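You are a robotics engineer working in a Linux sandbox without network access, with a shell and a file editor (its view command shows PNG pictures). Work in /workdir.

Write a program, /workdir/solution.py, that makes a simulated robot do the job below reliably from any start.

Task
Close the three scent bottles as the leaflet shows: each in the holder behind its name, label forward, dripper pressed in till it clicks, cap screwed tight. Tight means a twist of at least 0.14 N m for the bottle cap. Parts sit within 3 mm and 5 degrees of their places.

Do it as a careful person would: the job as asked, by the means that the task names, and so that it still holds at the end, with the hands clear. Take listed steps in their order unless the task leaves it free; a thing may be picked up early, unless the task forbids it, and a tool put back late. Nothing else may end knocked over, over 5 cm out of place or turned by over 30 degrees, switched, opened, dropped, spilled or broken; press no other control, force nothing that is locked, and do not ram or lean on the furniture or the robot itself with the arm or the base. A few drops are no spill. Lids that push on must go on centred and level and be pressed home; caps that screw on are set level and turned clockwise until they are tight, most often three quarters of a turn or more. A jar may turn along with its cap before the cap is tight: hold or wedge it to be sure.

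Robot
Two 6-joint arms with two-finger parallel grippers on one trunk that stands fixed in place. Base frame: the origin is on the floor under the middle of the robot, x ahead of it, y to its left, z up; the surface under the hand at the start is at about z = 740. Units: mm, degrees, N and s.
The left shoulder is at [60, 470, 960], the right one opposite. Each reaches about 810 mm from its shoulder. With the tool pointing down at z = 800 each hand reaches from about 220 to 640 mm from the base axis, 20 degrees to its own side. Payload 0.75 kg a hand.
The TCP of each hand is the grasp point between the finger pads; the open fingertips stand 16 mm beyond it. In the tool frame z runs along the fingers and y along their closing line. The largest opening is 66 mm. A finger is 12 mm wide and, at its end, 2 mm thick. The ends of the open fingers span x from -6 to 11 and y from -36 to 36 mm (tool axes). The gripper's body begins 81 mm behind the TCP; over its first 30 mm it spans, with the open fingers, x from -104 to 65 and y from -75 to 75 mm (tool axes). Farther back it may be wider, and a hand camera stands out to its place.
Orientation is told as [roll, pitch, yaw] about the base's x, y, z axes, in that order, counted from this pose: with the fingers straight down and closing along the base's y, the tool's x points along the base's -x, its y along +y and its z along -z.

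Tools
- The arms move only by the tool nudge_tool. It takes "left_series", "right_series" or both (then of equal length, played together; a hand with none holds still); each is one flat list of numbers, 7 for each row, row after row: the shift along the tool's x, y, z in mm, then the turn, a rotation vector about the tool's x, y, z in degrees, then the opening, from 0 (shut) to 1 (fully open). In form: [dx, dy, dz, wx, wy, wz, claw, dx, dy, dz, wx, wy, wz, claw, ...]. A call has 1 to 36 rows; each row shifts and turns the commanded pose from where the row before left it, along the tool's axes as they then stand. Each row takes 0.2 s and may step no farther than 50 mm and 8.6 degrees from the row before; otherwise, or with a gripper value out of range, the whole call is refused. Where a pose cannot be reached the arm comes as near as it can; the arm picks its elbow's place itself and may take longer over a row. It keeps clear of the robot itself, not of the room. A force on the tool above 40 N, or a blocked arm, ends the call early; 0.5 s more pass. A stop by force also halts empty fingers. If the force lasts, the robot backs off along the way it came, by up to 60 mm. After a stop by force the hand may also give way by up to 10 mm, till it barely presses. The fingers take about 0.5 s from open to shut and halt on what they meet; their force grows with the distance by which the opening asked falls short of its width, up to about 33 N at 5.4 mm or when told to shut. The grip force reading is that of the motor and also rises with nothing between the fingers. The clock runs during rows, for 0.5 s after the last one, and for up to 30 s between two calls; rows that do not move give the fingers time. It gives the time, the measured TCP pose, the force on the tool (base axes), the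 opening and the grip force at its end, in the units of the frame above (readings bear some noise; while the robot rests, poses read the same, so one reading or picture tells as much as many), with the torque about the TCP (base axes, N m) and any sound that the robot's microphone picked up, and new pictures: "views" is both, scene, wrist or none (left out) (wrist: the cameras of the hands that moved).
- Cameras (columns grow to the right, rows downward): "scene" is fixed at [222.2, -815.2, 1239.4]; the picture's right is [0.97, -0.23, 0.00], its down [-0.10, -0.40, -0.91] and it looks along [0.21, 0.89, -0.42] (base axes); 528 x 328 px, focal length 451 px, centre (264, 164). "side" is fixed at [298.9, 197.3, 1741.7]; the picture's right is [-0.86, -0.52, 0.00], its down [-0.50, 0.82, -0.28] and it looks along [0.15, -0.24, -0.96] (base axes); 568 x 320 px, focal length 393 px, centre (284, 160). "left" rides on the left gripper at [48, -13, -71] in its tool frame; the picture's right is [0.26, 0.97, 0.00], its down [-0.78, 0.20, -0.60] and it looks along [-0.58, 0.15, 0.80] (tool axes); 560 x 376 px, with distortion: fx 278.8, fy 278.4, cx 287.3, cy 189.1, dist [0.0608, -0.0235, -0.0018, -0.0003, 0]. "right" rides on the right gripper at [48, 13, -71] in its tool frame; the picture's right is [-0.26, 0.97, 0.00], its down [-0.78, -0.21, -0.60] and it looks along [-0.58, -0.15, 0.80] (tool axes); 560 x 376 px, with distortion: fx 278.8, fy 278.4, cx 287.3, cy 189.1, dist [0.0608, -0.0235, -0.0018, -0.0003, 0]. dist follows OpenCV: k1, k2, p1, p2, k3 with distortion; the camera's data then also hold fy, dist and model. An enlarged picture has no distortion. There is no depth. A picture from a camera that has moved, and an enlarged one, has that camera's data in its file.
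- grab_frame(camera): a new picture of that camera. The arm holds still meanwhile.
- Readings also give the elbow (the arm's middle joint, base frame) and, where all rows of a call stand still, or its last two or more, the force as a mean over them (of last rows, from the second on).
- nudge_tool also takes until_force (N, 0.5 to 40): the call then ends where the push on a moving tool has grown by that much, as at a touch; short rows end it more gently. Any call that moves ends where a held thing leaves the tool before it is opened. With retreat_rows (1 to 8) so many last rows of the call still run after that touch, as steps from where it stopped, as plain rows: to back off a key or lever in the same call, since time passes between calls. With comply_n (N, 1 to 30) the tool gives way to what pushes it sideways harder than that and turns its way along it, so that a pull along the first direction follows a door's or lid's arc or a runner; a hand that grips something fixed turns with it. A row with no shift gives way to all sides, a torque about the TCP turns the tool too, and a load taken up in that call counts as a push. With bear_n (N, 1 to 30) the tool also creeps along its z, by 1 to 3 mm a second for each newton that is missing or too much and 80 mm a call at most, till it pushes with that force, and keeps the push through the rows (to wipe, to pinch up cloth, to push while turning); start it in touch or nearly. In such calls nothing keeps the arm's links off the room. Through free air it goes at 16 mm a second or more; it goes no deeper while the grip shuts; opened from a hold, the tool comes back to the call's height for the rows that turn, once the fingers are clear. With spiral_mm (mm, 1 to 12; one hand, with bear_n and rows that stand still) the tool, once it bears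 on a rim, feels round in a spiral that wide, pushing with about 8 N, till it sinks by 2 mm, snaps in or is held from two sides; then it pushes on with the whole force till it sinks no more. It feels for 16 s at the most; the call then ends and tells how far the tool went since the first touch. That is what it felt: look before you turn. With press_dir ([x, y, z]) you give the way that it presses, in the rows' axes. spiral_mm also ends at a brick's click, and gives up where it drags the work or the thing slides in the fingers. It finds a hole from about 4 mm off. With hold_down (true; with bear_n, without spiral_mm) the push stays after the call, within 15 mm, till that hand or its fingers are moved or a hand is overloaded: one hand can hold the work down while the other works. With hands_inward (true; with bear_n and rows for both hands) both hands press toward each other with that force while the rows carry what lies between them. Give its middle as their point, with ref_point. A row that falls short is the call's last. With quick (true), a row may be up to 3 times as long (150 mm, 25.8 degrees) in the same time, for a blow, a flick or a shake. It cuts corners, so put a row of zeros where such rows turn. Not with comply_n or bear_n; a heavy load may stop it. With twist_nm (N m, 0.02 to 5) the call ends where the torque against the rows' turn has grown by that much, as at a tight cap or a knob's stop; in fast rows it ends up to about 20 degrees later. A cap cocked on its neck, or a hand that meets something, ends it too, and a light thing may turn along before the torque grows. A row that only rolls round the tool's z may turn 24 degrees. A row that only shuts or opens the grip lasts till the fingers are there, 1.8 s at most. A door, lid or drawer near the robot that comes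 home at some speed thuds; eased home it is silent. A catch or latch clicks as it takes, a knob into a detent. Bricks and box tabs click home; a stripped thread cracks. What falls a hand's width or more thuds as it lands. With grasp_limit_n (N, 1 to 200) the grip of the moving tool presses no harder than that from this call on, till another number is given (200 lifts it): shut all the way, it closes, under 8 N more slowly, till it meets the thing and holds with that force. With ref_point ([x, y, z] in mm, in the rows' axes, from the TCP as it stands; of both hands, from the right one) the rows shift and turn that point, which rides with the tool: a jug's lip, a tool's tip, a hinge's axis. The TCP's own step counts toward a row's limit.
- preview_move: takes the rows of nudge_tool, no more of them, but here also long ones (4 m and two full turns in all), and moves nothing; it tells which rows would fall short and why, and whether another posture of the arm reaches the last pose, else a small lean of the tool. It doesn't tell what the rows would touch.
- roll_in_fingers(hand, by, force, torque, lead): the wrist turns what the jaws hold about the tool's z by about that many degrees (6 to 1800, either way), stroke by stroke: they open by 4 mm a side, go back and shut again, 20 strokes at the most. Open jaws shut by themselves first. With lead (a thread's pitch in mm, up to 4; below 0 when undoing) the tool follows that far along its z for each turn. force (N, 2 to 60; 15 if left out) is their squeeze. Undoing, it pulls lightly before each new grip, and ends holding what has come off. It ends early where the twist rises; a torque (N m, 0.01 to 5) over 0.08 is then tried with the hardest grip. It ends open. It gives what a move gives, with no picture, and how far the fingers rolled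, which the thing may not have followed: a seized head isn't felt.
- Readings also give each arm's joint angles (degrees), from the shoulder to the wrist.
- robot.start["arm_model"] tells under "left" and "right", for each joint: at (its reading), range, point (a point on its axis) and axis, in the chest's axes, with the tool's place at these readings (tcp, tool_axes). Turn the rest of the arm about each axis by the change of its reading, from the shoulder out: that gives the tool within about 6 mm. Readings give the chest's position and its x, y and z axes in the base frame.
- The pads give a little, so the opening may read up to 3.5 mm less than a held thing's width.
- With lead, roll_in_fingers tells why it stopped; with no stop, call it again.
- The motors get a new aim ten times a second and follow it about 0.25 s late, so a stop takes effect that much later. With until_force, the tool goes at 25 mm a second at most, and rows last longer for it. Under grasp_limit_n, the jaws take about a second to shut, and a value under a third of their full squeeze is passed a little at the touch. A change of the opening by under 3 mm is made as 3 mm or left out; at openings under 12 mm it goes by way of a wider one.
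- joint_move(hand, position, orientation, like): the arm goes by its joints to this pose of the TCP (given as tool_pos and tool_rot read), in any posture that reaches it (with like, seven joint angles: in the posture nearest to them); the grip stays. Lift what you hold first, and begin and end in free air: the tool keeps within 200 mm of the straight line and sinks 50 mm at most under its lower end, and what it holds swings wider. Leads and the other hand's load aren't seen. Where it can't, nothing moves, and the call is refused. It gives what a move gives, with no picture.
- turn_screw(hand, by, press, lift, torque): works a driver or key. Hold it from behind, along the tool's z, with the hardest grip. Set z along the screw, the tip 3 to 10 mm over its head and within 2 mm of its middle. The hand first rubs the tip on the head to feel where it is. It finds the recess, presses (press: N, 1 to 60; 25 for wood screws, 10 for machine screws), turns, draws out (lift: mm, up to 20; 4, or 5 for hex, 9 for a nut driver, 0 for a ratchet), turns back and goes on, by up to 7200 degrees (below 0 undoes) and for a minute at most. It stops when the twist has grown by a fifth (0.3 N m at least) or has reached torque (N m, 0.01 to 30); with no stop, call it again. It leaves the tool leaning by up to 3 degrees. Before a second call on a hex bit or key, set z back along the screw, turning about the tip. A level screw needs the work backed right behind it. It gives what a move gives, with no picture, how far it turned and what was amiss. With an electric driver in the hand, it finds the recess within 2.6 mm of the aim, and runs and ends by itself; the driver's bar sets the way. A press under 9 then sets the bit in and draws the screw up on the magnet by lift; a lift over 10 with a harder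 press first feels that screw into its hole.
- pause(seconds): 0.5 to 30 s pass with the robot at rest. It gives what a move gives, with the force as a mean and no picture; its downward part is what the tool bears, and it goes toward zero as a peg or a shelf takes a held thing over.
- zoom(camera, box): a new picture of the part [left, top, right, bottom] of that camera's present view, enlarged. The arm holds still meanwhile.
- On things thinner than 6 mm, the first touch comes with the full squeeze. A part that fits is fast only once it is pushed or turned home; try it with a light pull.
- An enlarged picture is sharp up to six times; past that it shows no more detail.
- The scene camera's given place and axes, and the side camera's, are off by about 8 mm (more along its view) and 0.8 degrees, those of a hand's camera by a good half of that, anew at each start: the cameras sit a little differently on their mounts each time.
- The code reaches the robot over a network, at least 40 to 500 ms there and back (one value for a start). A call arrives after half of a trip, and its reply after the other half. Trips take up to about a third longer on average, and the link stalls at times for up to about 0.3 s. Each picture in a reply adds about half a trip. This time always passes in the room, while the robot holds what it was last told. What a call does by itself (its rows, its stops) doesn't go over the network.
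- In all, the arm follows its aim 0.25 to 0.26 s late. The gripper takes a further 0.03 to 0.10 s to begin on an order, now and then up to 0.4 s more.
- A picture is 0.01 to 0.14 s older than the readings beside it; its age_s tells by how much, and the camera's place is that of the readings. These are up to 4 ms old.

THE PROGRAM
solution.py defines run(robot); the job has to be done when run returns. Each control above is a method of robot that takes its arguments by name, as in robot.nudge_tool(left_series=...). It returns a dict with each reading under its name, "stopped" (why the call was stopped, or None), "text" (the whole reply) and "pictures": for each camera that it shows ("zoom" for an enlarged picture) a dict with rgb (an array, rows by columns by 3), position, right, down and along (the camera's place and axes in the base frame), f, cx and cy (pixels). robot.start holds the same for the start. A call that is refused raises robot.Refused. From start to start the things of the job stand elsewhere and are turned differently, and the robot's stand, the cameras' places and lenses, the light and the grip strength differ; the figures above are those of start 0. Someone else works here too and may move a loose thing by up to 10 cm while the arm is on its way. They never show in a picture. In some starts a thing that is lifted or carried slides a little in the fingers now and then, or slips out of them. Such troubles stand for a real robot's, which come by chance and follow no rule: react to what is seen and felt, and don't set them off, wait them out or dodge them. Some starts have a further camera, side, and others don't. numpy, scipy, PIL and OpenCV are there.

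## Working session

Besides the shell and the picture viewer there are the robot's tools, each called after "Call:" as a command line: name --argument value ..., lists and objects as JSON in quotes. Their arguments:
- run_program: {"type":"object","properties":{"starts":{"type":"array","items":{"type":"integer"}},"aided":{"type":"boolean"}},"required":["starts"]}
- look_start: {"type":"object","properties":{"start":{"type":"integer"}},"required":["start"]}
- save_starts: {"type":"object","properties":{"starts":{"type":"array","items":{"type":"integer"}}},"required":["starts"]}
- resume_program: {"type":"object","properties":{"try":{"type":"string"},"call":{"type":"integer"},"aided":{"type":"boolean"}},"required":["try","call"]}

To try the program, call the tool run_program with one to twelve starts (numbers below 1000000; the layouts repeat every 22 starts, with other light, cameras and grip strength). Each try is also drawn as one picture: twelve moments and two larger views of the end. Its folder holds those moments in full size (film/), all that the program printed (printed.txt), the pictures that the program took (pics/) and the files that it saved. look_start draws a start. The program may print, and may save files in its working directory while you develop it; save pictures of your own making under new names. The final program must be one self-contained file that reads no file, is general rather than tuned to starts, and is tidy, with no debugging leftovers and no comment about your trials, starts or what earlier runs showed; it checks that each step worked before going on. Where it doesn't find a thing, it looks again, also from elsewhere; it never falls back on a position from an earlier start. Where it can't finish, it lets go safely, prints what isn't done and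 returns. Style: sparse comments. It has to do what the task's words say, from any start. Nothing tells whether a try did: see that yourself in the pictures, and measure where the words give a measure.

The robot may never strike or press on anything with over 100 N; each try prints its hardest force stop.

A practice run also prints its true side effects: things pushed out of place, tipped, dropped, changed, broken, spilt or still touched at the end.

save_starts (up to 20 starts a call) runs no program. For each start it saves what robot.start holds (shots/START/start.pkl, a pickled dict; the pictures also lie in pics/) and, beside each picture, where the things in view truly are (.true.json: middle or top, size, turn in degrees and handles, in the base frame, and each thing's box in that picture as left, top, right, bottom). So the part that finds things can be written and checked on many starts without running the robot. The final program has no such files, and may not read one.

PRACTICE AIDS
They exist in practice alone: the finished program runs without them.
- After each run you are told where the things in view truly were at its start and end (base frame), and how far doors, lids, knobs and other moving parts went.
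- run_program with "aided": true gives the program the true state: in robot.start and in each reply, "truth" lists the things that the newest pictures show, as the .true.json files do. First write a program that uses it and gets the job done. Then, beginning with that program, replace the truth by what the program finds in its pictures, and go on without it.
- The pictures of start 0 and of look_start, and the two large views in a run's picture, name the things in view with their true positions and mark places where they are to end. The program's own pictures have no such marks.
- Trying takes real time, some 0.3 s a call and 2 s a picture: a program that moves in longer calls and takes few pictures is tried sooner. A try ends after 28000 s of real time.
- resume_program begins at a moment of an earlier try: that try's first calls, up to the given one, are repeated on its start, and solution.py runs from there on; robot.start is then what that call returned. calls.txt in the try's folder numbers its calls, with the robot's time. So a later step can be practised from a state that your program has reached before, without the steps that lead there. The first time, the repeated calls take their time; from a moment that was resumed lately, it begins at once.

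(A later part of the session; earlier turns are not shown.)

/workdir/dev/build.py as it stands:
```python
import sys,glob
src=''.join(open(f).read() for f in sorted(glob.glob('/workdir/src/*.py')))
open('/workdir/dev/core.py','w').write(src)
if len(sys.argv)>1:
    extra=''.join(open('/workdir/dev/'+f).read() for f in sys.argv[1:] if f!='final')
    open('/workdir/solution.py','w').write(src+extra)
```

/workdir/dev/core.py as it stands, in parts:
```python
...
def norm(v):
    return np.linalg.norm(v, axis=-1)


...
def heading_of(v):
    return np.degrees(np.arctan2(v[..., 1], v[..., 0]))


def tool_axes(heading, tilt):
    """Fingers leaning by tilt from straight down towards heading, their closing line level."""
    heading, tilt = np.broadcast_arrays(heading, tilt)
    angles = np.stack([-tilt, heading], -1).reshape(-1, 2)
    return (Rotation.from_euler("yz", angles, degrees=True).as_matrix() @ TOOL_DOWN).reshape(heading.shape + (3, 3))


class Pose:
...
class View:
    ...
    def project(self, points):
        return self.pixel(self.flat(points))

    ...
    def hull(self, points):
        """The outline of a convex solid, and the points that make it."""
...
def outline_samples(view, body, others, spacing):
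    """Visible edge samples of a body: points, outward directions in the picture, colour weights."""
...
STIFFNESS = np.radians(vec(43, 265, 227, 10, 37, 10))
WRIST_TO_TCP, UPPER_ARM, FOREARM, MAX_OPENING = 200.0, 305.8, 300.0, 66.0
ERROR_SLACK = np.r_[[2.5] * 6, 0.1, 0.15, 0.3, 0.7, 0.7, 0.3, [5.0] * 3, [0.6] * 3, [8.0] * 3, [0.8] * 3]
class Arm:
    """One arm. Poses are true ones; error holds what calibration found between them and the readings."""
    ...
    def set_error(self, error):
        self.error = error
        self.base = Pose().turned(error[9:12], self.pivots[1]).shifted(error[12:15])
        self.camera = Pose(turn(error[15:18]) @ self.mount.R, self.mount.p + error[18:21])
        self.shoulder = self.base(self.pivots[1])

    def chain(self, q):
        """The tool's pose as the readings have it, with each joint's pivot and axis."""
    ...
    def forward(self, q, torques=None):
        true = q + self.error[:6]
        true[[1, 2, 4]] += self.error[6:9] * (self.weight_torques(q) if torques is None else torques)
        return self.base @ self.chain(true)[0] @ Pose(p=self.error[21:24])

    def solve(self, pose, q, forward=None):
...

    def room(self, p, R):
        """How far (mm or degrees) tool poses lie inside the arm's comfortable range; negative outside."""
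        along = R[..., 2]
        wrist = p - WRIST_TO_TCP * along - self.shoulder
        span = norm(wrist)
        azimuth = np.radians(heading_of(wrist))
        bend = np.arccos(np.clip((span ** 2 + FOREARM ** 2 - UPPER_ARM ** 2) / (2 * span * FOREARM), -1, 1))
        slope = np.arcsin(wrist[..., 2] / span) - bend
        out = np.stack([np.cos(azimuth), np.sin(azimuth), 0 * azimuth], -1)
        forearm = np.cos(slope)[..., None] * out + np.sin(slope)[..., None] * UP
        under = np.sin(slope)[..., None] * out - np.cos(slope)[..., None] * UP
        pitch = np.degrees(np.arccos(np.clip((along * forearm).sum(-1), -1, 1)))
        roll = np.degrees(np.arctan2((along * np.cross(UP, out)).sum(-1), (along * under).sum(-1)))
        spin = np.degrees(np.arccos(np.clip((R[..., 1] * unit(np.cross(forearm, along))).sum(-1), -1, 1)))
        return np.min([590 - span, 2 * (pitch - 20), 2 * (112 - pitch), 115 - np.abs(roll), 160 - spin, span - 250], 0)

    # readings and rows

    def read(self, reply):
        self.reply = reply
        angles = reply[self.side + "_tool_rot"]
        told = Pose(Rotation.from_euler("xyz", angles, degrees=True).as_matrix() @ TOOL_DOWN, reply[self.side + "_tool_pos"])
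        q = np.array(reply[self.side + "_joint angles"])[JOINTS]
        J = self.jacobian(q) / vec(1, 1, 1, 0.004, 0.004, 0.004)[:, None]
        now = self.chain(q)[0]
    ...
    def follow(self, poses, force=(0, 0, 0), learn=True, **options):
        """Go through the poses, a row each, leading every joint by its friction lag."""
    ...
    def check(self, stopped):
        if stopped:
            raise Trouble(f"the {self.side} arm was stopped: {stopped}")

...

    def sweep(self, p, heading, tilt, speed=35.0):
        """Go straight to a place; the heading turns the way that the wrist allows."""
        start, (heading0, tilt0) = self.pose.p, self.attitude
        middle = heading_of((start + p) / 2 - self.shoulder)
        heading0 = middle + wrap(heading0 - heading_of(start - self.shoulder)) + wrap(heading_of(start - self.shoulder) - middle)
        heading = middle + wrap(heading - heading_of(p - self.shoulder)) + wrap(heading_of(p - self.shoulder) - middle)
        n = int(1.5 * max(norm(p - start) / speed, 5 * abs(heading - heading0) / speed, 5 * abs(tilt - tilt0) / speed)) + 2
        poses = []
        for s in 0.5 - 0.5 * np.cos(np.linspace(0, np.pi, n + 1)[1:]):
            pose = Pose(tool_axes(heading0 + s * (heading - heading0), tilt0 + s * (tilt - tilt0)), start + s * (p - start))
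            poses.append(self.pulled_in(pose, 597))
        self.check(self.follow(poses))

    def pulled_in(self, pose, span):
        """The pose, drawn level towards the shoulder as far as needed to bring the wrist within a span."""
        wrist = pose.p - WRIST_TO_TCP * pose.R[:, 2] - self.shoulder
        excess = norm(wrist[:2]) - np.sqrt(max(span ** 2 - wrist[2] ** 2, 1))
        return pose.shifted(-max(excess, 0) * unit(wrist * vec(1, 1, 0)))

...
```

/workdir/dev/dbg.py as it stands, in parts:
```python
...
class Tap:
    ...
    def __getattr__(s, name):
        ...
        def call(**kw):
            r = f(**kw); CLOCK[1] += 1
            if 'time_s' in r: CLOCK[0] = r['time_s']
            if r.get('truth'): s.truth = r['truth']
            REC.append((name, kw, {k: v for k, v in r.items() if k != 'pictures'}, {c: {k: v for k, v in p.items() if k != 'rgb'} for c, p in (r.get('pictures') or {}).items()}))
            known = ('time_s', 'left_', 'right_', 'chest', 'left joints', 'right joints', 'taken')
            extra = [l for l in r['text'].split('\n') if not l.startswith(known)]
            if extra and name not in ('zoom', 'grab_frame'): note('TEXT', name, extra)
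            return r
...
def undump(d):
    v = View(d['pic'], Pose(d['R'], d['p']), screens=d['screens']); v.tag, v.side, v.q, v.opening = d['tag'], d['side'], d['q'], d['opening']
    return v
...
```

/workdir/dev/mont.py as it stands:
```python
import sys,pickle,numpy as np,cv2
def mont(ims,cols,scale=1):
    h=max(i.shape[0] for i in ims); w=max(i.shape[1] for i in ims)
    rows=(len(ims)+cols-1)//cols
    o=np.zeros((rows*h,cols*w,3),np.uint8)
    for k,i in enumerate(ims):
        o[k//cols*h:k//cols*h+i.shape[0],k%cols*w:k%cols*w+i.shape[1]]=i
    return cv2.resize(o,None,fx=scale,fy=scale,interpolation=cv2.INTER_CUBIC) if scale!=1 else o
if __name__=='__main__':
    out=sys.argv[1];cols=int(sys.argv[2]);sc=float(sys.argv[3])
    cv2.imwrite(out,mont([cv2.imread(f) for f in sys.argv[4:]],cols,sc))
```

Call:
run_program --starts '[0]' --aided true

```text
start 0: the program ran to its end; ended at 98 s after 73 calls; force stops 0; side effects: none; picture: runs/007_start0/film.png
truly, at the start (base frame, mm): spearmint scent bottle middle [539.0, 193.0, 788.0], turned -77.0 degrees; eucalyptus scent bottle middle [631.0, 71.0, 788.0], turned -12.0 degrees; rosemary scent bottle middle [351.0, 125.0, 788.0], turned -63.0 degrees; dripper middle [405.0, -26.0, 752.0], turned -77.0 degrees; bottle cap middle [388.0, -213.0, 755.0], turned 76.0 degrees; dripper middle [344.0, -68.0, 752.0], turned 115.0 degrees; bottle cap middle [554.0, -212.0, 755.0], turned 72.0 degrees; dripper middle [489.0, -237.0, 752.0], turned 102.0 degrees; bottle cap middle [507.0, -283.0, 755.0], turned 104.0 degrees; foot cup middle [448.0, -410.0, 752.0], turned -86.0 degrees; square tube middle [618.0, -330.0, 790.0], turned -87.0 degrees
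truly, at the end (base frame, mm): spearmint scent bottle middle [539.0, 193.0, 788.0], turned -77.0 degrees; eucalyptus scent bottle middle [631.0, 71.0, 788.0], turned -12.0 degrees; rosemary scent bottle middle [351.0, 125.0, 788.0], turned -63.0 degrees; dripper middle [405.0, -26.0, 752.0], turned -77.0 degrees; bottle cap middle [388.0, -213.0, 755.0], turned 76.0 degrees; dripper middle [344.0, -68.0, 752.0], turned 115.0 degrees; bottle cap middle [554.0, -212.0, 755.0], turned 72.0 degrees; dripper middle [489.0, -237.0, 752.0], turned 102.0 degrees; bottle cap middle [507.0, -283.0, 755.0], turned 104.0 degrees; notched rail middle [423.0, 355.0, 750.0], turned -90.0 degrees; foot cup middle [448.0, -410.0, 752.0], turned -86.0 degrees; notched rail middle [475.0, 355.0, 750.0], turned -90.0 degrees; light slat middle [448.0, 478.0, 749.0], turned 0.0 degrees; square tube middle [618.0, -330.0, 790.0], turned -87.0 degrees; pattern screen middle [543.0, -395.0, 750.0], turned -96.0 degrees; light slat middle [448.0, 526.0, 749.0], turned 0.0 degrees
0.0, 836.0]}, {'name': 'eucalyptus scent bottle', 'centre': [631.0, 71.0, 788.0], 'size': [40.0, 40.0, 96.0], 'yaw': -12.0, 'tilt': 0, 'foot_top_z': [740.0, 836.
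[72s #52] calibration [0.63 0.18 0.89 0.44 0.69 0.79 0.56 0.49 0.6  0.52 0.67 0.47 0.55 0.93 0.69 0.45] [537.84 -33.   740.  ] 0.02 [-1.02  0.28 -0.44  3.71  0.98  1.8  -0.02  0.06 -0.11 -0.11 -0.84  0.01  0.43  1.14 -6.94 -0.18  0.38  0.07 -3.01 -0.51  3.23  0.08  0.08  0.57] [ 0.79 -0.5  -0.54 -2.39  1.41 -1.51 -0.01 -0.02 -0.13 -0.41 -0.06  0.01 -0.43 -1.14 -7.47 -0.19  0.01 -0.4  -9.61 -2.3  11.29  0.25  0.22  0.66]
[82s #56] TEXT nudge_tool ['right hand out of reach, approached as far as the arm can: row 5 (row 5: joint 4 at its end (1 is at the shoulder); short by 6.0 mm and 1.0 degrees)']
[84s #59] TEXT nudge_tool ["right hand out of reach, approached as far as the arm can: row 1 (row 1: the arm can't take that pose from this posture; short by 23.0 mm and 6.0 degrees)"]
[86s #62] TEXT nudge_tool ['right hand out of reach, approached as far as the arm can: row 2 (row 2: joint 4 at its end (1 is at the shoulder); short by 10.0 mm and 3.0 degrees)']
[89s #65] TEXT nudge_tool ['right hand out of reach, approached as far as the arm can: row 1 (row 1: joint 4 at its end (1 is at the shoulder); short by 21.0 mm and 7.0 degrees)']
[90s #67] skip cap 60 45 810
[91s #68] TEXT nudge_tool ['right hand out of reach, approached as far as the arm can: row 1 (row 1: joint 4 at its end (1 is at the shoulder); short by 14.0 mm and 7.0 degrees)']
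[96s #71] TEXT nudge_tool ['right hand out of reach, approached as far as the arm can: row 15 (row 15: joint 4 at its end (1 is at the shoulder); short by 6.0 mm and 5.0 degrees)']
Traceback (most recent call last):
  File "solution.py", line 888, in run
    looks(R,vec(388,-213,755),(22,22,22),((90,30,830),(60,45,810),(0,40,810),(-30,30,820),(30,5,830)),'cap')
    ~~~~~^^^^^^^^^^^^^^^^^^^^^^^^^^^^^^^^^^^^^^^^^^^^^^^^^^^^^^^^^^^^^^^^^^^^^^^^^^^^^^^^^^^^^^^^^^^^^^^^^^^
  File "solution.py", line 884, in looks
    arm.sweep(P.p,h,th)
    ~~~~~~~~~^^^^^^^^^^
  File "solution.py", line 617, in sweep
    self.check(self.follow(poses))
               ~~~~~~~~~~~^^^^^^^
  File "solution.py", line 546, in follow
    path.append(self.solve(pose, path[-1]))
                ~~~~~~~~~~^^^^^^^^^^^^^^^^
  File "solution.py", line 455, in solve
    raise Trouble(f"the {self.side} arm cannot reach {pose.p.round()}")
<run_path>.Trouble: the right arm cannot reach [ 368. -190.  846.]
```

```bash
cd /workdir && head -c 700 runs/007_start0/printed.txt; echo; python3 - <<'E'
import sys,pickle,numpy as np
sys.path.insert(0,'/workdir/dev')
from core import *
np.set_printoptions(precision=2,suppress=True,linewidth=220)
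class R: pass
r=R(); r.start=pickle.load(open('shots/0/start.pkl','rb'))
for s in('left','right'):
    a=Arm(r,s); print(r.start['arm_model'][s]['range'], a.zero); print(a.pivots,a.axes,a.home.R,a.home.p)
    for q in ([0,0,0,0,0,0],[0,0,0,0,90,0],[30,20,10,20,50,30]):
        T,p,ax=a.chain(np.array(q,float)); print(q,T.p,T.R.ravel(),p[2],p[4])
E
```

```text
/workdir/runs/007_start0 True [{'name': 'spearmint scent bottle', 'centre': [539.0, 193.0, 788.0], 'size': [40.0, 40.0, 96.0], 'yaw': -77.0, 'tilt': 0, 'foot_top_z': [740.0, 836.0]}, {'name': 'eucalyptus scent bottle', 'centre': [631.0, 71.0, 788.0], 'size': [40.0, 40.0, 96.0], 'yaw': -12.0, 'tilt': 0, 'foot_top_z': [740.0, 836.
[72s #52] calibration [0.63 0.18 0.89 0.44 0.69 0.79 0.56 0.49 0.6  0.52 0.67 0.47 0.55 0.93 0.69 0.45] [537.84 -33.   740.  ] 0.02 [-1.02  0.28 -0.44  3.71  0.98  1.8  -0.02  0.06 -0.11 -0.11 -0.84  0.01  0.43  1.14 -6.94 -0.18  0.38  0.07 -3.01 -0.51  3.23  0.08  0.08  0.57] [ 0.79 -0.5  -0.54 -2.39  1.41 -1.51 -0.01 -0.02 -0.13 -0.41 -0.06  0.01 -0.43 -1.14 -7.47 
[[-175.0, 175.0], [-104.0, 70.0], [0.0, 0.0], [2.0, 178.0], [-175.0, 175.0], [-105.0, 126.0], [-175.0, 175.0]] [ 60.87  20.66  58.67   0.07 101.46  60.8 ]
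[[  59.91  470.02  911.8 ]
 [  59.91  470.02  959.9 ]
 [ 138.57  328.96 1219.6 ]
 [ 234.34  157.29 1256.7 ]
 [ 282.17   71.51 1275.2 ]
 [ 281.37   72.71 1170.5 ]] [[ 0.    0.   -1.  ]
 [ 0.87  0.49  0.  ]
 [ 0.87  0.49  0.  ]
 [-0.48  0.86 -0.19]
 [ 0.87  0.49 -0.  ]
 [ 0.01 -0.01  1.  ]] [[-1.    0.   -0.01]
 [ 0.    1.    0.01]
 [ 0.01  0.01 -1.  ]] [ 280.77   73.71 1075.5 ]
[0, 0, 0, 0, 0, 0] [ 119.21  469.96 1759.58] [ 1.  0. -0. -0.  1.  0.  0. -0.  1.] [ 119.41  470.02 1259.88] [ 119.35  470.01 1559.87]
[0, 0, 0, 0, 90, 0] [ 319.07  470.04 1560.02] [ 0. -0.  1. -0.  1.  0. -1. -0.  0.] [ 119.41  470.02 1259.88] [ 119.35  470.01 1559.87]
[30, 20, 10, 20, 50, 30] [ 464.39  176.32 1520.72] [-0.35  0.63  0.69 -0.56  0.45 -0.7  -0.75 -0.63  0.2 ] [ 197.21  390.8  1221.44] [ 327.08  315.88 1481.27]
[[-175.0, 175.0], [-104.0, 70.0], [0.0, 0.0], [2.0, 178.0], [-175.0, 175.0], [-105.0, 126.0], [-175.0, 175.0]] [50.48  8.88 76.51 -0.08 95.18 50.39]
[[  60.29 -469.98  911.9 ]
 [  60.29 -469.98  959.9 ]
 [ 127.16 -388.85 1247.1 ]
 [ 253.89 -235.   1263.2 ]
 [ 317.36 -158.07 1271.2 ]
 [ 316.76 -158.97 1166.5 ]] [[ 0.    0.    1.  ]
 [-0.77  0.64  0.  ]
 [-0.77  0.64  0.  ]
 [ 0.63  0.77  0.08]
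 [-0.77  0.64 -0.  ]
 [-0.01 -0.01 -1.  ]] [[-1.   -0.   -0.  ]
 [-0.    1.   -0.01]
 [ 0.   -0.01 -1.  ]] [ 316.36 -159.77 1071.5 ]
[0, 0, 0, 0, 0, 0] [ 119.77 -469.91 1759.63] [ 1. -0. -0.  0.  1.  0.  0. -0.  1.] [ 119.83 -469.95 1259.89] [ 119.84 -469.96 1559.92]
[0, 0, 0, 0, 90, 0] [ 319.55 -469.81 1559.98] [ 0. -0.  1.  0.  1.  0. -1.  0.  0.] [ 119.83 -469.95 1259.89] [ 119.84 -469.96 1559.92]
[30, 20, 10, 20, 50, 30] [ 464.64 -175.85 1520.6 ] [-0.35 -0.63  0.69  0.56  0.45  0.7  -0.75  0.63  0.2 ] [ 197.56 -390.64 1221.43] [ 327.46 -315.55 1481.25]
```

```bash
cd /workdir && python3 - <<'E'
import re
s=open('src/d_arm.py').read()
a=s.index('    def room(self, p, R):'); b=s.index('    # readings and rows')
s=s[:a]+'''    def posture(self, p, R):
        """Joint angles, elbow up and wrist bent down, for tool poses; also the wrist's distance from the shoulder."""
        wrist = p - WRIST_TO_TCP * R[..., 2] - self.shoulder
        span = norm(wrist)
        reach = np.clip(span, 50, UPPER_ARM + FOREARM - 1)
        azimuth, drop = heading_of(wrist), np.degrees(np.arccos(wrist[..., 2] / span))
        upper = drop - np.degrees(np.arccos((reach ** 2 + UPPER_ARM ** 2 - FOREARM ** 2) / (2 * reach * UPPER_ARM)))
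        fore = drop + np.degrees(np.arccos((reach ** 2 + FOREARM ** 2 - UPPER_ARM ** 2) / (2 * reach * FOREARM)))
        W = np.swapaxes(tool_axes(azimuth, 180 - fore), -1, -2) @ R
        roll, spin = heading_of(W[..., 2]), np.degrees(np.arctan2(W[..., 2, 1], -W[..., 2, 0]))
        pitch = np.degrees(np.arccos(np.clip(W[..., 2, 2], -1, 1)))
        shoulder = upper - UPPER_ARM_BEND
        q = np.stack([-self.sign * azimuth, shoulder, fore - shoulder, -self.sign * roll, pitch, -self.sign * spin], -1)
        return q - self.error[:6], span

    def room(self, p, R):
        """How far (mm or degrees) tool poses lie inside the arm's comfortable range; negative outside."""
        q, span = self.posture(p, R)
        return np.min([590 - span, span - 250, 2 * (q[..., 4] - 20), 2 * (115 - q[..., 4]), 120 - np.abs(q[..., 3]),
                       160 - np.abs(q[..., 5])], 0)

'''+s[b:]
s=s.replace("WRIST_TO_TCP, UPPER_ARM, FOREARM, MAX_OPENING = 200.0, 305.8, 300.0, 66.0","WRIST_TO_TCP, UPPER_ARM, UPPER_ARM_BEND, FOREARM, MAX_OPENING = 200.0, 305.8, 11.23, 300.0, 66.0")
a=s.index('    def sweep(self'); b=s.index('    def pulled_in')
s=s[:a]+'''    def route(self, start, target, speed=35.0):
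        """Poses from start to target: the tip goes straight and the wrist's joints turn evenly."""
        (q0, _), (q1, _) = self.posture(start.p, start.R), self.posture(target.p, target.R)
        q0, q1 = self.solve(start, q0), self.solve(target, q1)
        n = int(1.5 * max(norm(target.p - start.p), 4 * np.abs(q1 - q0).max()) / speed) + 2
        poses = []
        for s in 0.5 - 0.5 * np.cos(np.linspace(0, np.pi, n + 1)[1:-1]):
            q, p = q0 + s * (q1 - q0), start.p + s * (target.p - start.p)
            for _ in range(4):
                R = self.forward(q).R
                pose = self.pulled_in(Pose(R, p), 595)
                q[:3] = self.posture(pose.p, R)[0][:3]
            poses.append(pose)
        return poses + [target]

    def sweep(self, p, heading, tilt, speed=35.0):
        self.check(self.follow(self.route(self.pose, Pose(tool_axes(heading, tilt), p), speed)))

'''+s[b:]
open('src/d_arm.py','w').write(s)
E
python3 dev/build.py dbg.py t2.py; python3 - <<'E'
import sys,pickle,numpy as np,time
sys.path.insert(0,'/workdir/dev')
from core import *
np.set_printoptions(precision=2,suppress=True,linewidth=220)
class R: pass
r=R(); r.start=pickle.load(open('/workdir/shots/0/start.pkl','rb'))
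L=pickle.load(open('/workdir/runs/007_start0/log.pkl','rb'))
for s,e in zip(('left','right'),L['err']):
    a=Arm(r,s); a.set_error(e)
    for q in ([40,20,60,30,50,-70],[60,10,80,-80,30,100]):
        T=a.forward(np.array(q,float)); print(q,a.posture(T.p,T.R))
t=time.time()
P=a.route(Pose(tool_axes(90,30),(388,-213,830)),Pose(tool_axes(0,40),(350,-213,810)))
print(time.time()-t)
for p in P: print(p.p,a.posture(p.p,p.R)[0])
E
```

```text
[40, 20, 60, 30, 50, -70] (array([ 40.29,  19.17,  60.24,  29.4 ,  49.77, -69.74]), np.float64(552.1894818729749))
[60, 10, 80, -80, 30, 100] (array([ 60.41,   9.4 ,  80.22, -80.93,  30.43, 100.32]), np.float64(500.6068220488816))
[40, 20, 60, 30, 50, -70] (array([ 40.3 ,  20.17,  60.03,  29.57,  49.75, -69.84]), np.float64(552.8760029191243))
[60, 10, 80, -80, 30, 100] (array([ 60.22,  10.38,  79.83, -80.37,  30.18, 100.15]), np.float64(502.0823263176672))
0.03972268104553223
[ 387.94 -213.    829.97] [ 24.97  19.48 116.88  46.86  38.47 -96.35]
[ 387.77 -213.    829.88] [ 25.12  19.45 116.81  46.31  38.43 -95.33]
[ 387.48 -213.    829.72] [ 25.37  19.4  116.69  45.38  38.36 -93.63]
[ 387.07 -213.    829.51] [ 25.72  19.34 116.52  44.09  38.26 -91.26]
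[ 386.55 -213.    829.24] [ 26.17  19.26 116.33  42.44  38.13 -88.24]
[ 385.93 -213.    828.91] [ 26.73  19.16 116.1   40.44  37.98 -84.57]
[ 385.2  -213.    828.53] [ 27.4   19.05 115.87  38.1   37.8  -80.28]
[ 384.37 -213.    828.09] [ 28.18  18.93 115.62  35.43  37.6  -75.4 ]
[ 383.45 -213.    827.6 ] [ 29.07  18.8  115.39  32.44  37.38 -69.94]
[ 382.44 -213.    827.07] [ 30.07  18.67 115.19  29.16  37.14 -63.94]
[ 381.34 -213.    826.49] [ 31.17  18.53 115.02  25.59  36.88 -57.43]
[ 380.17 -213.    825.88] [ 32.37  18.4  114.91  21.75  36.61 -50.45]
[ 378.93 -213.    825.22] [ 33.67  18.27 114.86  17.68  36.33 -43.04]
[ 377.63 -213.    824.54] [ 35.05  18.15 114.89  13.39  36.05 -35.24]
[ 376.27 -213.    823.83] [ 36.49  18.04 115.01   8.91  35.77 -27.11]
[ 374.87 -213.    823.09] [ 37.98  17.96 115.23   4.27  35.49 -18.69]
[ 373.44 -213.    822.33] [ 39.52  17.89 115.56  -0.49  35.23 -10.05]
[ 371.97 -213.    821.56] [ 41.06  17.85 115.99  -5.35  34.98  -1.24]
[ 370.49 -213.    820.78] [ 42.61  17.82 116.52 -10.28  34.75   7.69]
[ 369. -213.  820.] [ 44.13  17.82 117.16 -15.22  34.53  16.66]
[ 367.51 -213.    819.22] [ 45.61  17.83 117.89 -20.16  34.33  25.62]
[ 366.03 -213.    818.44] [ 47.04  17.87 118.71 -25.06  34.14  34.52]
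[ 364.56 -213.    817.67] [ 48.38  17.91 119.61 -29.88  33.96  43.28]
[ 363.13 -213.    816.91] [ 49.64  17.96 120.56 -34.6   33.79  51.86]
[ 361.73 -213.    816.17] [ 50.8   18.02 121.55 -39.18  33.64  60.21]
[ 360.37 -213.    815.46] [ 51.86  18.08 122.57 -43.59  33.49  68.26]
[ 359.07 -213.    814.78] [ 52.8   18.14 123.59 -47.81  33.35  75.98]
[ 357.83 -213.    814.12] [ 53.63  18.19 124.6  -51.82  33.21  83.3 ]
[ 356.66 -213.    813.51] [ 54.35  18.24 125.58 -55.57  33.09  90.19]
[ 355.56 -213.    812.93] [ 54.97  18.28 126.51 -59.06  32.97  96.61]
[ 354.55 -213.    812.4 ] [ 55.49  18.31 127.38 -62.25  32.87 102.51]
[ 353.63 -213.    811.91] [ 55.91  18.34 128.18 -65.14  32.77 107.85]
[ 352.8  -213.    811.47] [ 56.26  18.36 128.89 -67.71  32.67 112.62]
[ 352.07 -213.    811.09] [ 56.53  18.37 129.52 -69.94  32.59 116.79]
[ 351.45 -213.    810.76] [ 56.74  18.38 130.05 -71.83  32.52 120.34]
[ 350.93 -213.    810.49] [ 56.9   18.39 130.49 -73.38  32.45 123.25]
[ 350.52 -213.    810.28] [ 57.01  18.39 130.83 -74.59  32.4  125.52]
[ 350.23 -213.    810.12] [ 57.09  18.39 131.08 -75.45  32.37 127.15]
[ 350.06 -213.    810.03] [ 57.14  18.39 131.22 -75.96  32.34 128.13]
[ 350. -213.  810.] [ 57.16  18.38 131.39 -76.58  32.3  129.06]
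```

Call:
run_program --starts '[0]' --aided true

```text
start 0: the program ran to its end; ended at 290 s after 155 calls; force stops 2, the hardest at 40 N; side effects: none; picture: runs/008_start0/film.png
truly, at the start (base frame, mm): spearmint scent bottle middle [539.0, 193.0, 788.0], turned -77.0 degrees; eucalyptus scent bottle middle [631.0, 71.0, 788.0], turned -12.0 degrees; rosemary scent bottle middle [351.0, 125.0, 788.0], turned -63.0 degrees; dripper middle [405.0, -26.0, 752.0], turned -77.0 degrees; bottle cap middle [388.0, -213.0, 755.0], turned 76.0 degrees; dripper middle [344.0, -68.0, 752.0], turned 115.0 degrees; bottle cap middle [554.0, -212.0, 755.0], turned 72.0 degrees; dripper middle [489.0, -237.0, 752.0], turned 102.0 degrees; bottle cap middle [507.0, -283.0, 755.0], turned 104.0 degrees; foot cup middle [448.0, -410.0, 752.0], turned -86.0 degrees; square tube middle [618.0, -330.0, 790.0], turned -87.0 degrees
truly, at the end (base frame, mm): spearmint scent bottle middle [539.0, 193.0, 788.0], turned -77.0 degrees; eucalyptus scent bottle middle [631.0, 71.0, 788.0], turned -12.0 degrees; rosemary scent bottle middle [351.0, 125.0, 788.0], turned -63.0 degrees; dripper middle [405.0, -26.0, 752.0], turned -77.0 degrees; bottle cap middle [388.0, -213.0, 755.0], turned 76.0 degrees; dripper middle [344.0, -68.0, 752.0], turned 115.0 degrees; bottle cap middle [554.0, -212.0, 755.0], turned 72.0 degrees; dripper middle [489.0, -237.0, 752.0], turned 102.0 degrees; bottle cap middle [507.0, -283.0, 755.0], turned 104.0 degrees; notched rail middle [423.0, 355.0, 750.0], turned -90.0 degrees; foot cup middle [448.0, -410.0, 752.0], turned -86.0 degrees; notched rail middle [475.0, 355.0, 750.0], turned -90.0 degrees;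 pattern screen middle [543.0, -395.0, 750.0], turned -96.0 degrees; dark slat middle [448.0, 574.0, 749.0], turned 0.0 degrees; square tube middle [618.0, -330.0, 790.0], turned -87.0 degrees; drip tray middle [588.0, 480.0, 748.0], turned -90.0 degrees
: 1, the hardest at 40 N']
[229s #129] holder -12 [ 502.28 -106.05  770.11] [ 0.19  2.2   0.32  0.08 -1.29 -0.27] [-13.9 -11.9  23.2] [-0.55  0.55  0.01] 
[231s #130] TEXT nudge_tool ['stops so far: 1, the hardest at 40 N']
[231s #130] holder -14 [ 503.14 -105.73  770.12] [ 0.25  2.38  0.37 -0.05 -1.31 -0.11] [-14.4 -11.8  23.6] [-0.55  0.57  0.06] 
[232s #131] TEXT nudge_tool ['stops so far: 1, the hardest at 40 N']
[232s #131] holder -16 [ 503.29 -105.58  770.11] [ 0.25  2.61  0.34 -0.04 -1.42 -0.11] [-18.8 -15.1  25.3] [-0.58  0.61  0.05] 
[234s #132] TEXT nudge_tool ['stops so far: 1, the hardest at 40 N']
[234s #132] holder -18 [ 504.21 -104.79  770.13] [ 0.24  2.77  0.39 -0.03 -1.32 -0.11] [-17.2 -14.1  28.3] [-0.57  0.63  0.05] 
[235s #133] TEXT nudge_tool ['stops so far: 2, the hardest at 40 N', 'stopped in row 3 (right hand): the force on the tool passed its limit at 40 N (the readings are from after the stop); the commanded pose is now the measured one']
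[235s #133] holder -20 [ 504.07 -104.27  770.61] [0. 0. 0. 0. 0. 0.] [-0.2  1.4  3.7] [-0.21  0.15 -0.01] stopped in row 3 (right hand): the force on the tool passed its limit at 40 N (the readings are from after the stop); the commanded pose is now the measured one
[237s #134] TEXT nudge_tool ['stops so far: 2, the hardest at 40 N']
[238s #135] TEXT nudge_tool ['stops so far: 2, the hardest at 40 N']
[242s #136] TEXT nudge_tool ['stops so far: 2, the hardest at 40 N']
[244s #137] TEXT nudge_tool ['stops so far: 2, the hardest at 40 N']
[249s #138] TEXT nudge_tool ['stops so far: 2, the hardest at 40 N']
[250s #139] TEXT pause ['stops so far: 2, the hardest at 40 N']
[250s #140] skip bottle -70 45 870
[250s #140] skip bottle -30 40 870
[259s #141] TEXT nudge_tool ['stops so far: 2, the hardest at 40 N']
[260s #142] TEXT pause ['stops so far: 2, the hardest at 40 N']
[264s #144] TEXT nudge_tool ['stops so far: 2, the hardest at 40 N']
[265s #145] TEXT pause ['stops so far: 2, the hardest at 40 N']
[267s #147] TEXT nudge_tool ['stops so far: 2, the hardest at 40 N']
[273s #148] TEXT nudge_tool ['stops so far: 2, the hardest at 40 N']
[274s #149] TEXT pause ['stops so far: 2, the hardest at 40 N']
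[274s #150] skip bottle2 -20 50 860
[283s #151] TEXT nudge_tool ['stops so far: 2, the hardest at 40 N']
[285s #152] TEXT nudge_tool ['stops so far: 2, the hardest at 40 N']
[286s #153] TEXT pause ['stops so far: 2, the hardest at 40 N']
[290s #155] TEXT nudge_tool ['stops so far: 2, the hardest at 40 N']
```

```bash
cd /workdir; sed -i "s/'right joints', 'taken')/'right joints', 'taken', 'stops so far')/" dev/dbg.py; grep -v "stops so far: ., the hardest at 40 N'\]$" runs/008_start0/printed.txt | cut -c1-170 | sed -n 2,75p
```

```text
[84s #52] calibration [0.5  0.31 1.09 0.35 0.92 0.83 0.82 0.49 0.54 0.31 1.04 0.46 0.52 1.61 0.74 0.42] [537.36 -33.11 740.  ] 0.02 [-0.97  0.15 -0.4   3.71  1.01  1.83 -
[120s #68] skip cap 60 45 810
[150s #82] skip drip 50 45 790
[175s #93] table 18 [ 450.44 -129.29  758.12] [ 0.08  0.3   0.71 -0.53 -0.41  0.34] [1.6 0.4 4.7] [-0.24  0.26  0.03] 
[176s #94] table 16 [ 450.36 -129.44  756.42] [ 0.09  0.36  0.68 -0.55 -0.43  0.36] [1.9 1.1 4.1] [-0.19  0.3   0.02] 
[178s #95] table 14 [ 449.83 -129.73  754.22] [ 0.08  0.42  0.5  -0.57 -0.31  0.38] [0.7 1.2 4. ] [-0.26  0.24  0.05] 
[179s #96] table 12 [ 449.21 -130.14  751.41] [ 0.07  0.36  0.49 -0.6  -0.44  0.4 ] [ 0.2 -0.7  4.7] [-0.24  0.21  0.02] 
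[180s #97] table 10 [ 448.91 -130.5   748.3 ] [ 0.09  0.24  0.47 -0.66 -0.4   0.46] [-0.8 -1.3  5.6] [-0.22  0.22  0.05] 
[182s #98] table 8 [ 448.82 -130.47  746.79] [ 0.08  0.31  0.45 -0.67 -0.45  0.47] [-2.1 -0.8  3.9] [-0.24  0.17  0.04] 
[183s #99] table 6 [ 448.92 -130.45  744.99] [ 0.09  0.33  0.47 -0.71 -0.48  0.53] [-0.6 -1.4  4.9] [-0.2   0.2   0.04] 
[185s #100] table 4 [ 448.74 -130.48  742.07] [ 0.08  0.23  0.43 -0.73 -0.34  0.55] [-1.7 -1.8  4.6] [-0.27  0.23  0.02] 
[186s #101] table 2 [ 448.87 -130.23  741.28] [ 0.08  0.38  0.41 -0.75 -0.38  0.57] [-3.2 -0.7  2.7] [-0.23  0.28  0.06] 
[188s #102] table 0 [ 448.97 -130.3   739.68] [ 0.1   0.43  0.42 -0.8  -0.44  0.63] [-3.1 -5.1  8.4] [-0.2   0.27 -0.05] 
[189s #103] table -2 [ 449.06 -130.21  739.59] [ 0.1   0.66  0.44 -0.8  -0.69  0.63] [-7.9 -7.7 10.1] [-0.2   0.2   0.05] 
[191s #104] table -4 [ 449.14 -130.22  739.58] [ 0.11  0.91  0.44 -0.8  -0.93  0.64] [-7.8 -7.6 15.5] [-0.36  0.41  0.  ] 
[192s #105] table -6 [ 449.52 -129.95  739.6 ] [ 0.11  1.18  0.37 -0.77 -0.94  0.54] [-7.1 -7.5 17.4] [-0.48  0.48  0.  ] 
[194s #106] table -8 [ 449.62 -129.85  739.47] [ 0.11  1.41  0.38 -0.77 -1.17  0.54] [-9.9 -8.8 18.9] [-0.46  0.46  0.03] 
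[195s #107] table -10 [ 449.71 -129.85  739.38] [ 0.12  1.66  0.38 -0.78 -1.41  0.56] [-11.9 -11.8  22.5] [-0.51  0.57  0.05] 
[196s #108] table -12 [ 450.15 -129.48  739.39] [ 0.12  1.91  0.32 -0.77 -1.42  0.56] [-14.4 -13.4  26.3] [-0.61  0.62  0.05] 
[198s #109] table -14 [ 450.47 -129.31  739.57] [ 0.17  2.19  0.28 -1.01 -1.54  0.92] [-14.9 -13.1  27.9] [-0.64  0.66  0.04] 
[199s #110] TEXT nudge_tool ['stops so far: 1, the hardest at 40 N', 'stopped in row 4 (right hand): the force on the tool passed its limit at 40 N (the readings are from
[199s #110] table -16 [ 449.12 -127.19  739.97] [0. 0. 0. 0. 0. 0.] [ 0.  -0.1  1.2] [ 0.06  0.03 -0.05] stopped in row 4 (right hand): the force on the tool passed its l
[207s #114] holder 18 [ 501.42 -106.09  785.32] [ 0.14  0.43  0.65  0.   -0.44 -0.24] [2.4 1.7 3.7] [-0.17  0.26  0.01] 
[209s #115] holder 16 [ 500.77 -106.62  783.82] [ 0.14  0.63  0.38 -0.01 -0.38 -0.22] [2.2 1.7 3.2] [-0.16  0.29  0.01] 
[210s #116] holder 14 [ 500.96 -106.67  781.92] [ 0.16  0.67  0.3  -0.02 -0.23 -0.18] [1.7 1.3 3.6] [-0.19  0.26  0.01] 
[212s #117] holder 12 [ 500.44 -107.16  780.41] [ 0.14  0.84  0.07  0.1  -0.18 -0.28] [2.  1.9 3.7] [-0.19  0.27  0.04] 
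[213s #118] holder 10 [ 500.71 -107.25  778.21] [ 0.17  0.8   0.11  0.08 -0.16 -0.24] [2.1 1.9 3.8] [-0.21  0.24  0.02] 
[215s #119] holder 8 [ 499.82 -107.97  774.89] [ 0.17  0.71  0.07  0.06 -0.34 -0.23] [-2.2 -1.3  3.4] [-0.22  0.22  0.01] 
[216s #120] holder 6 [ 499.92 -107.85  773.09] [ 0.17  0.7   0.13  0.05 -0.39 -0.22] [-1.  -0.6  4. ] [-0.16  0.25  0.02] 
[218s #121] holder 4 [ 499.58 -108.19  770.49] [ 0.18  0.62  0.19  0.04 -0.57 -0.2 ] [-7.7 -6.1  5.1] [-0.15  0.17 -0.01] 
[219s #122] holder 2 [ 500.01 -107.97  770.49] [ 0.18  0.81  0.25  0.07 -0.71 -0.31] [-7.4 -5.2  7.7] [-0.32  0.31  0.02] 
[221s #123] holder 0 [ 500.2  -107.67  770.41] [ 0.17  1.04  0.18  0.08 -0.69 -0.32] [-5.9 -4.3 11. ] [-0.34  0.38  0.04] 
[222s #124] holder -2 [ 500.51 -107.44  770.41] [ 0.17  1.23  0.22  0.08 -0.83 -0.32] [-9.4 -6.8 11.4] [-0.38  0.39  0.02] 
[224s #125] holder -4 [ 501.4  -106.89  770.3 ] [ 0.19  1.36  0.33  0.09 -0.85 -0.3 ] [-5.4 -4.7 16.4] [-0.45  0.49  0.03] 
[225s #126] holder -6 [ 501.45 -106.83  770.21] [ 0.19  1.6   0.26  0.09 -0.94 -0.3 ] [-10.6  -9.   18.5] [-0.36  0.38  0.06] 
[226s #127] holder -8 [ 501.96 -106.18  770.21] [ 0.17  1.78  0.3   0.11 -0.94 -0.32] [-8.4 -8.1 17.7] [-0.43  0.5   0.06] 
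[228s #128] holder -10 [ 502.19 -106.03  770.11] [ 0.18  1.99  0.29  0.09 -1.05 -0.29] [-11.   -8.8  20.9] [-0.49  0.51  0.03] 
[229s #129] holder -12 [ 502.28 -106.05  770.11] [ 0.19  2.2   0.32  0.08 -1.29 -0.27] [-13.9 -11.9  23.2] [-0.55  0.55  0.01] 
[231s #130] holder -14 [ 503.14 -105.73  770.12] [ 0.25  2.38  0.37 -0.05 -1.31 -0.11] [-14.4 -11.8  23.6] [-0.55  0.57  0.06] 
[232s #131] holder -16 [ 503.29 -105.58  770.11] [ 0.25  2.61  0.34 -0.04 -1.42 -0.11] [-18.8 -15.1  25.3] [-0.58  0.61  0.05] 
[234s #132] holder -18 [ 504.21 -104.79  770.13] [ 0.24  2.77  0.39 -0.03 -1.32 -0.11] [-17.2 -14.1  28.3] [-0.57  0.63  0.05] 
[235s #133] TEXT nudge_tool ['stops so far: 2, the hardest at 40 N', 'stopped in row 3 (right hand): the force on the tool passed its limit at 40 N (the readings are from
[235s #133] holder -20 [ 504.07 -104.27  770.61] [0. 0. 0. 0. 0. 0.] [-0.2  1.4  3.7] [-0.21  0.15 -0.01] stopped in row 3 (right hand): the force on the tool passed its 
[250s #140] skip bottle -70 45 870
[250s #140] skip bottle -30 40 870
[274s #150] skip bottle2 -20 50 860
```

```bash
cd /workdir && cat > dev/lib.py <<'E'
import sys,pickle,time
sys.path.insert(0,'/workdir/dev')
exec(open('/workdir/dev/core.py').read()); exec(open('/workdir/dev/dbg.py').read())
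from mont import mont
def overlay(v,bodies,k=1,blockers=()):
    im=cv2.resize(np.ascontiguousarray(v.rgb),None,fx=k,fy=k,interpolation=cv2.INTER_CUBIC)
    for b in bodies:
        others=[(v.hull(s)[0],-1e9) for s in v.screens if v.hull(s)[0] is not None]
        f=outline_samples(v,b,others,5.0)
        if f is None: continue
        for u in v.project(f[0]): cv2.circle(im,tuple(np.round(((u+.5)*k-.5)*8).astype(int)),6,(0,255,255),-1,cv2.LINE_AA,3)
    return im
def show(ims,cols,scale=1,out='/tmp/m.png'): cv2.imwrite(out,mont([i[...,::-1] for i in ims],cols,scale))
E
python3 - <<'E'
exec(open('/workdir/dev/lib.py').read())
L=pickle.load(open('/workdir/runs/008_start0/log.pkl','rb'))
V=[undump(d) for d in L['views'] if d['tag']!='calib']
print([v.tag for v in V])
show([v.rgb for v in V],4,0.85)
E
```

```text
['holder', 'holder', 'holder', 'holder', 'cap', 'cap', 'cap', 'cap', 'drip', 'drip', 'drip', 'bottle', 'bottle', 'bottle', 'bottle2', 'bottle2']
```

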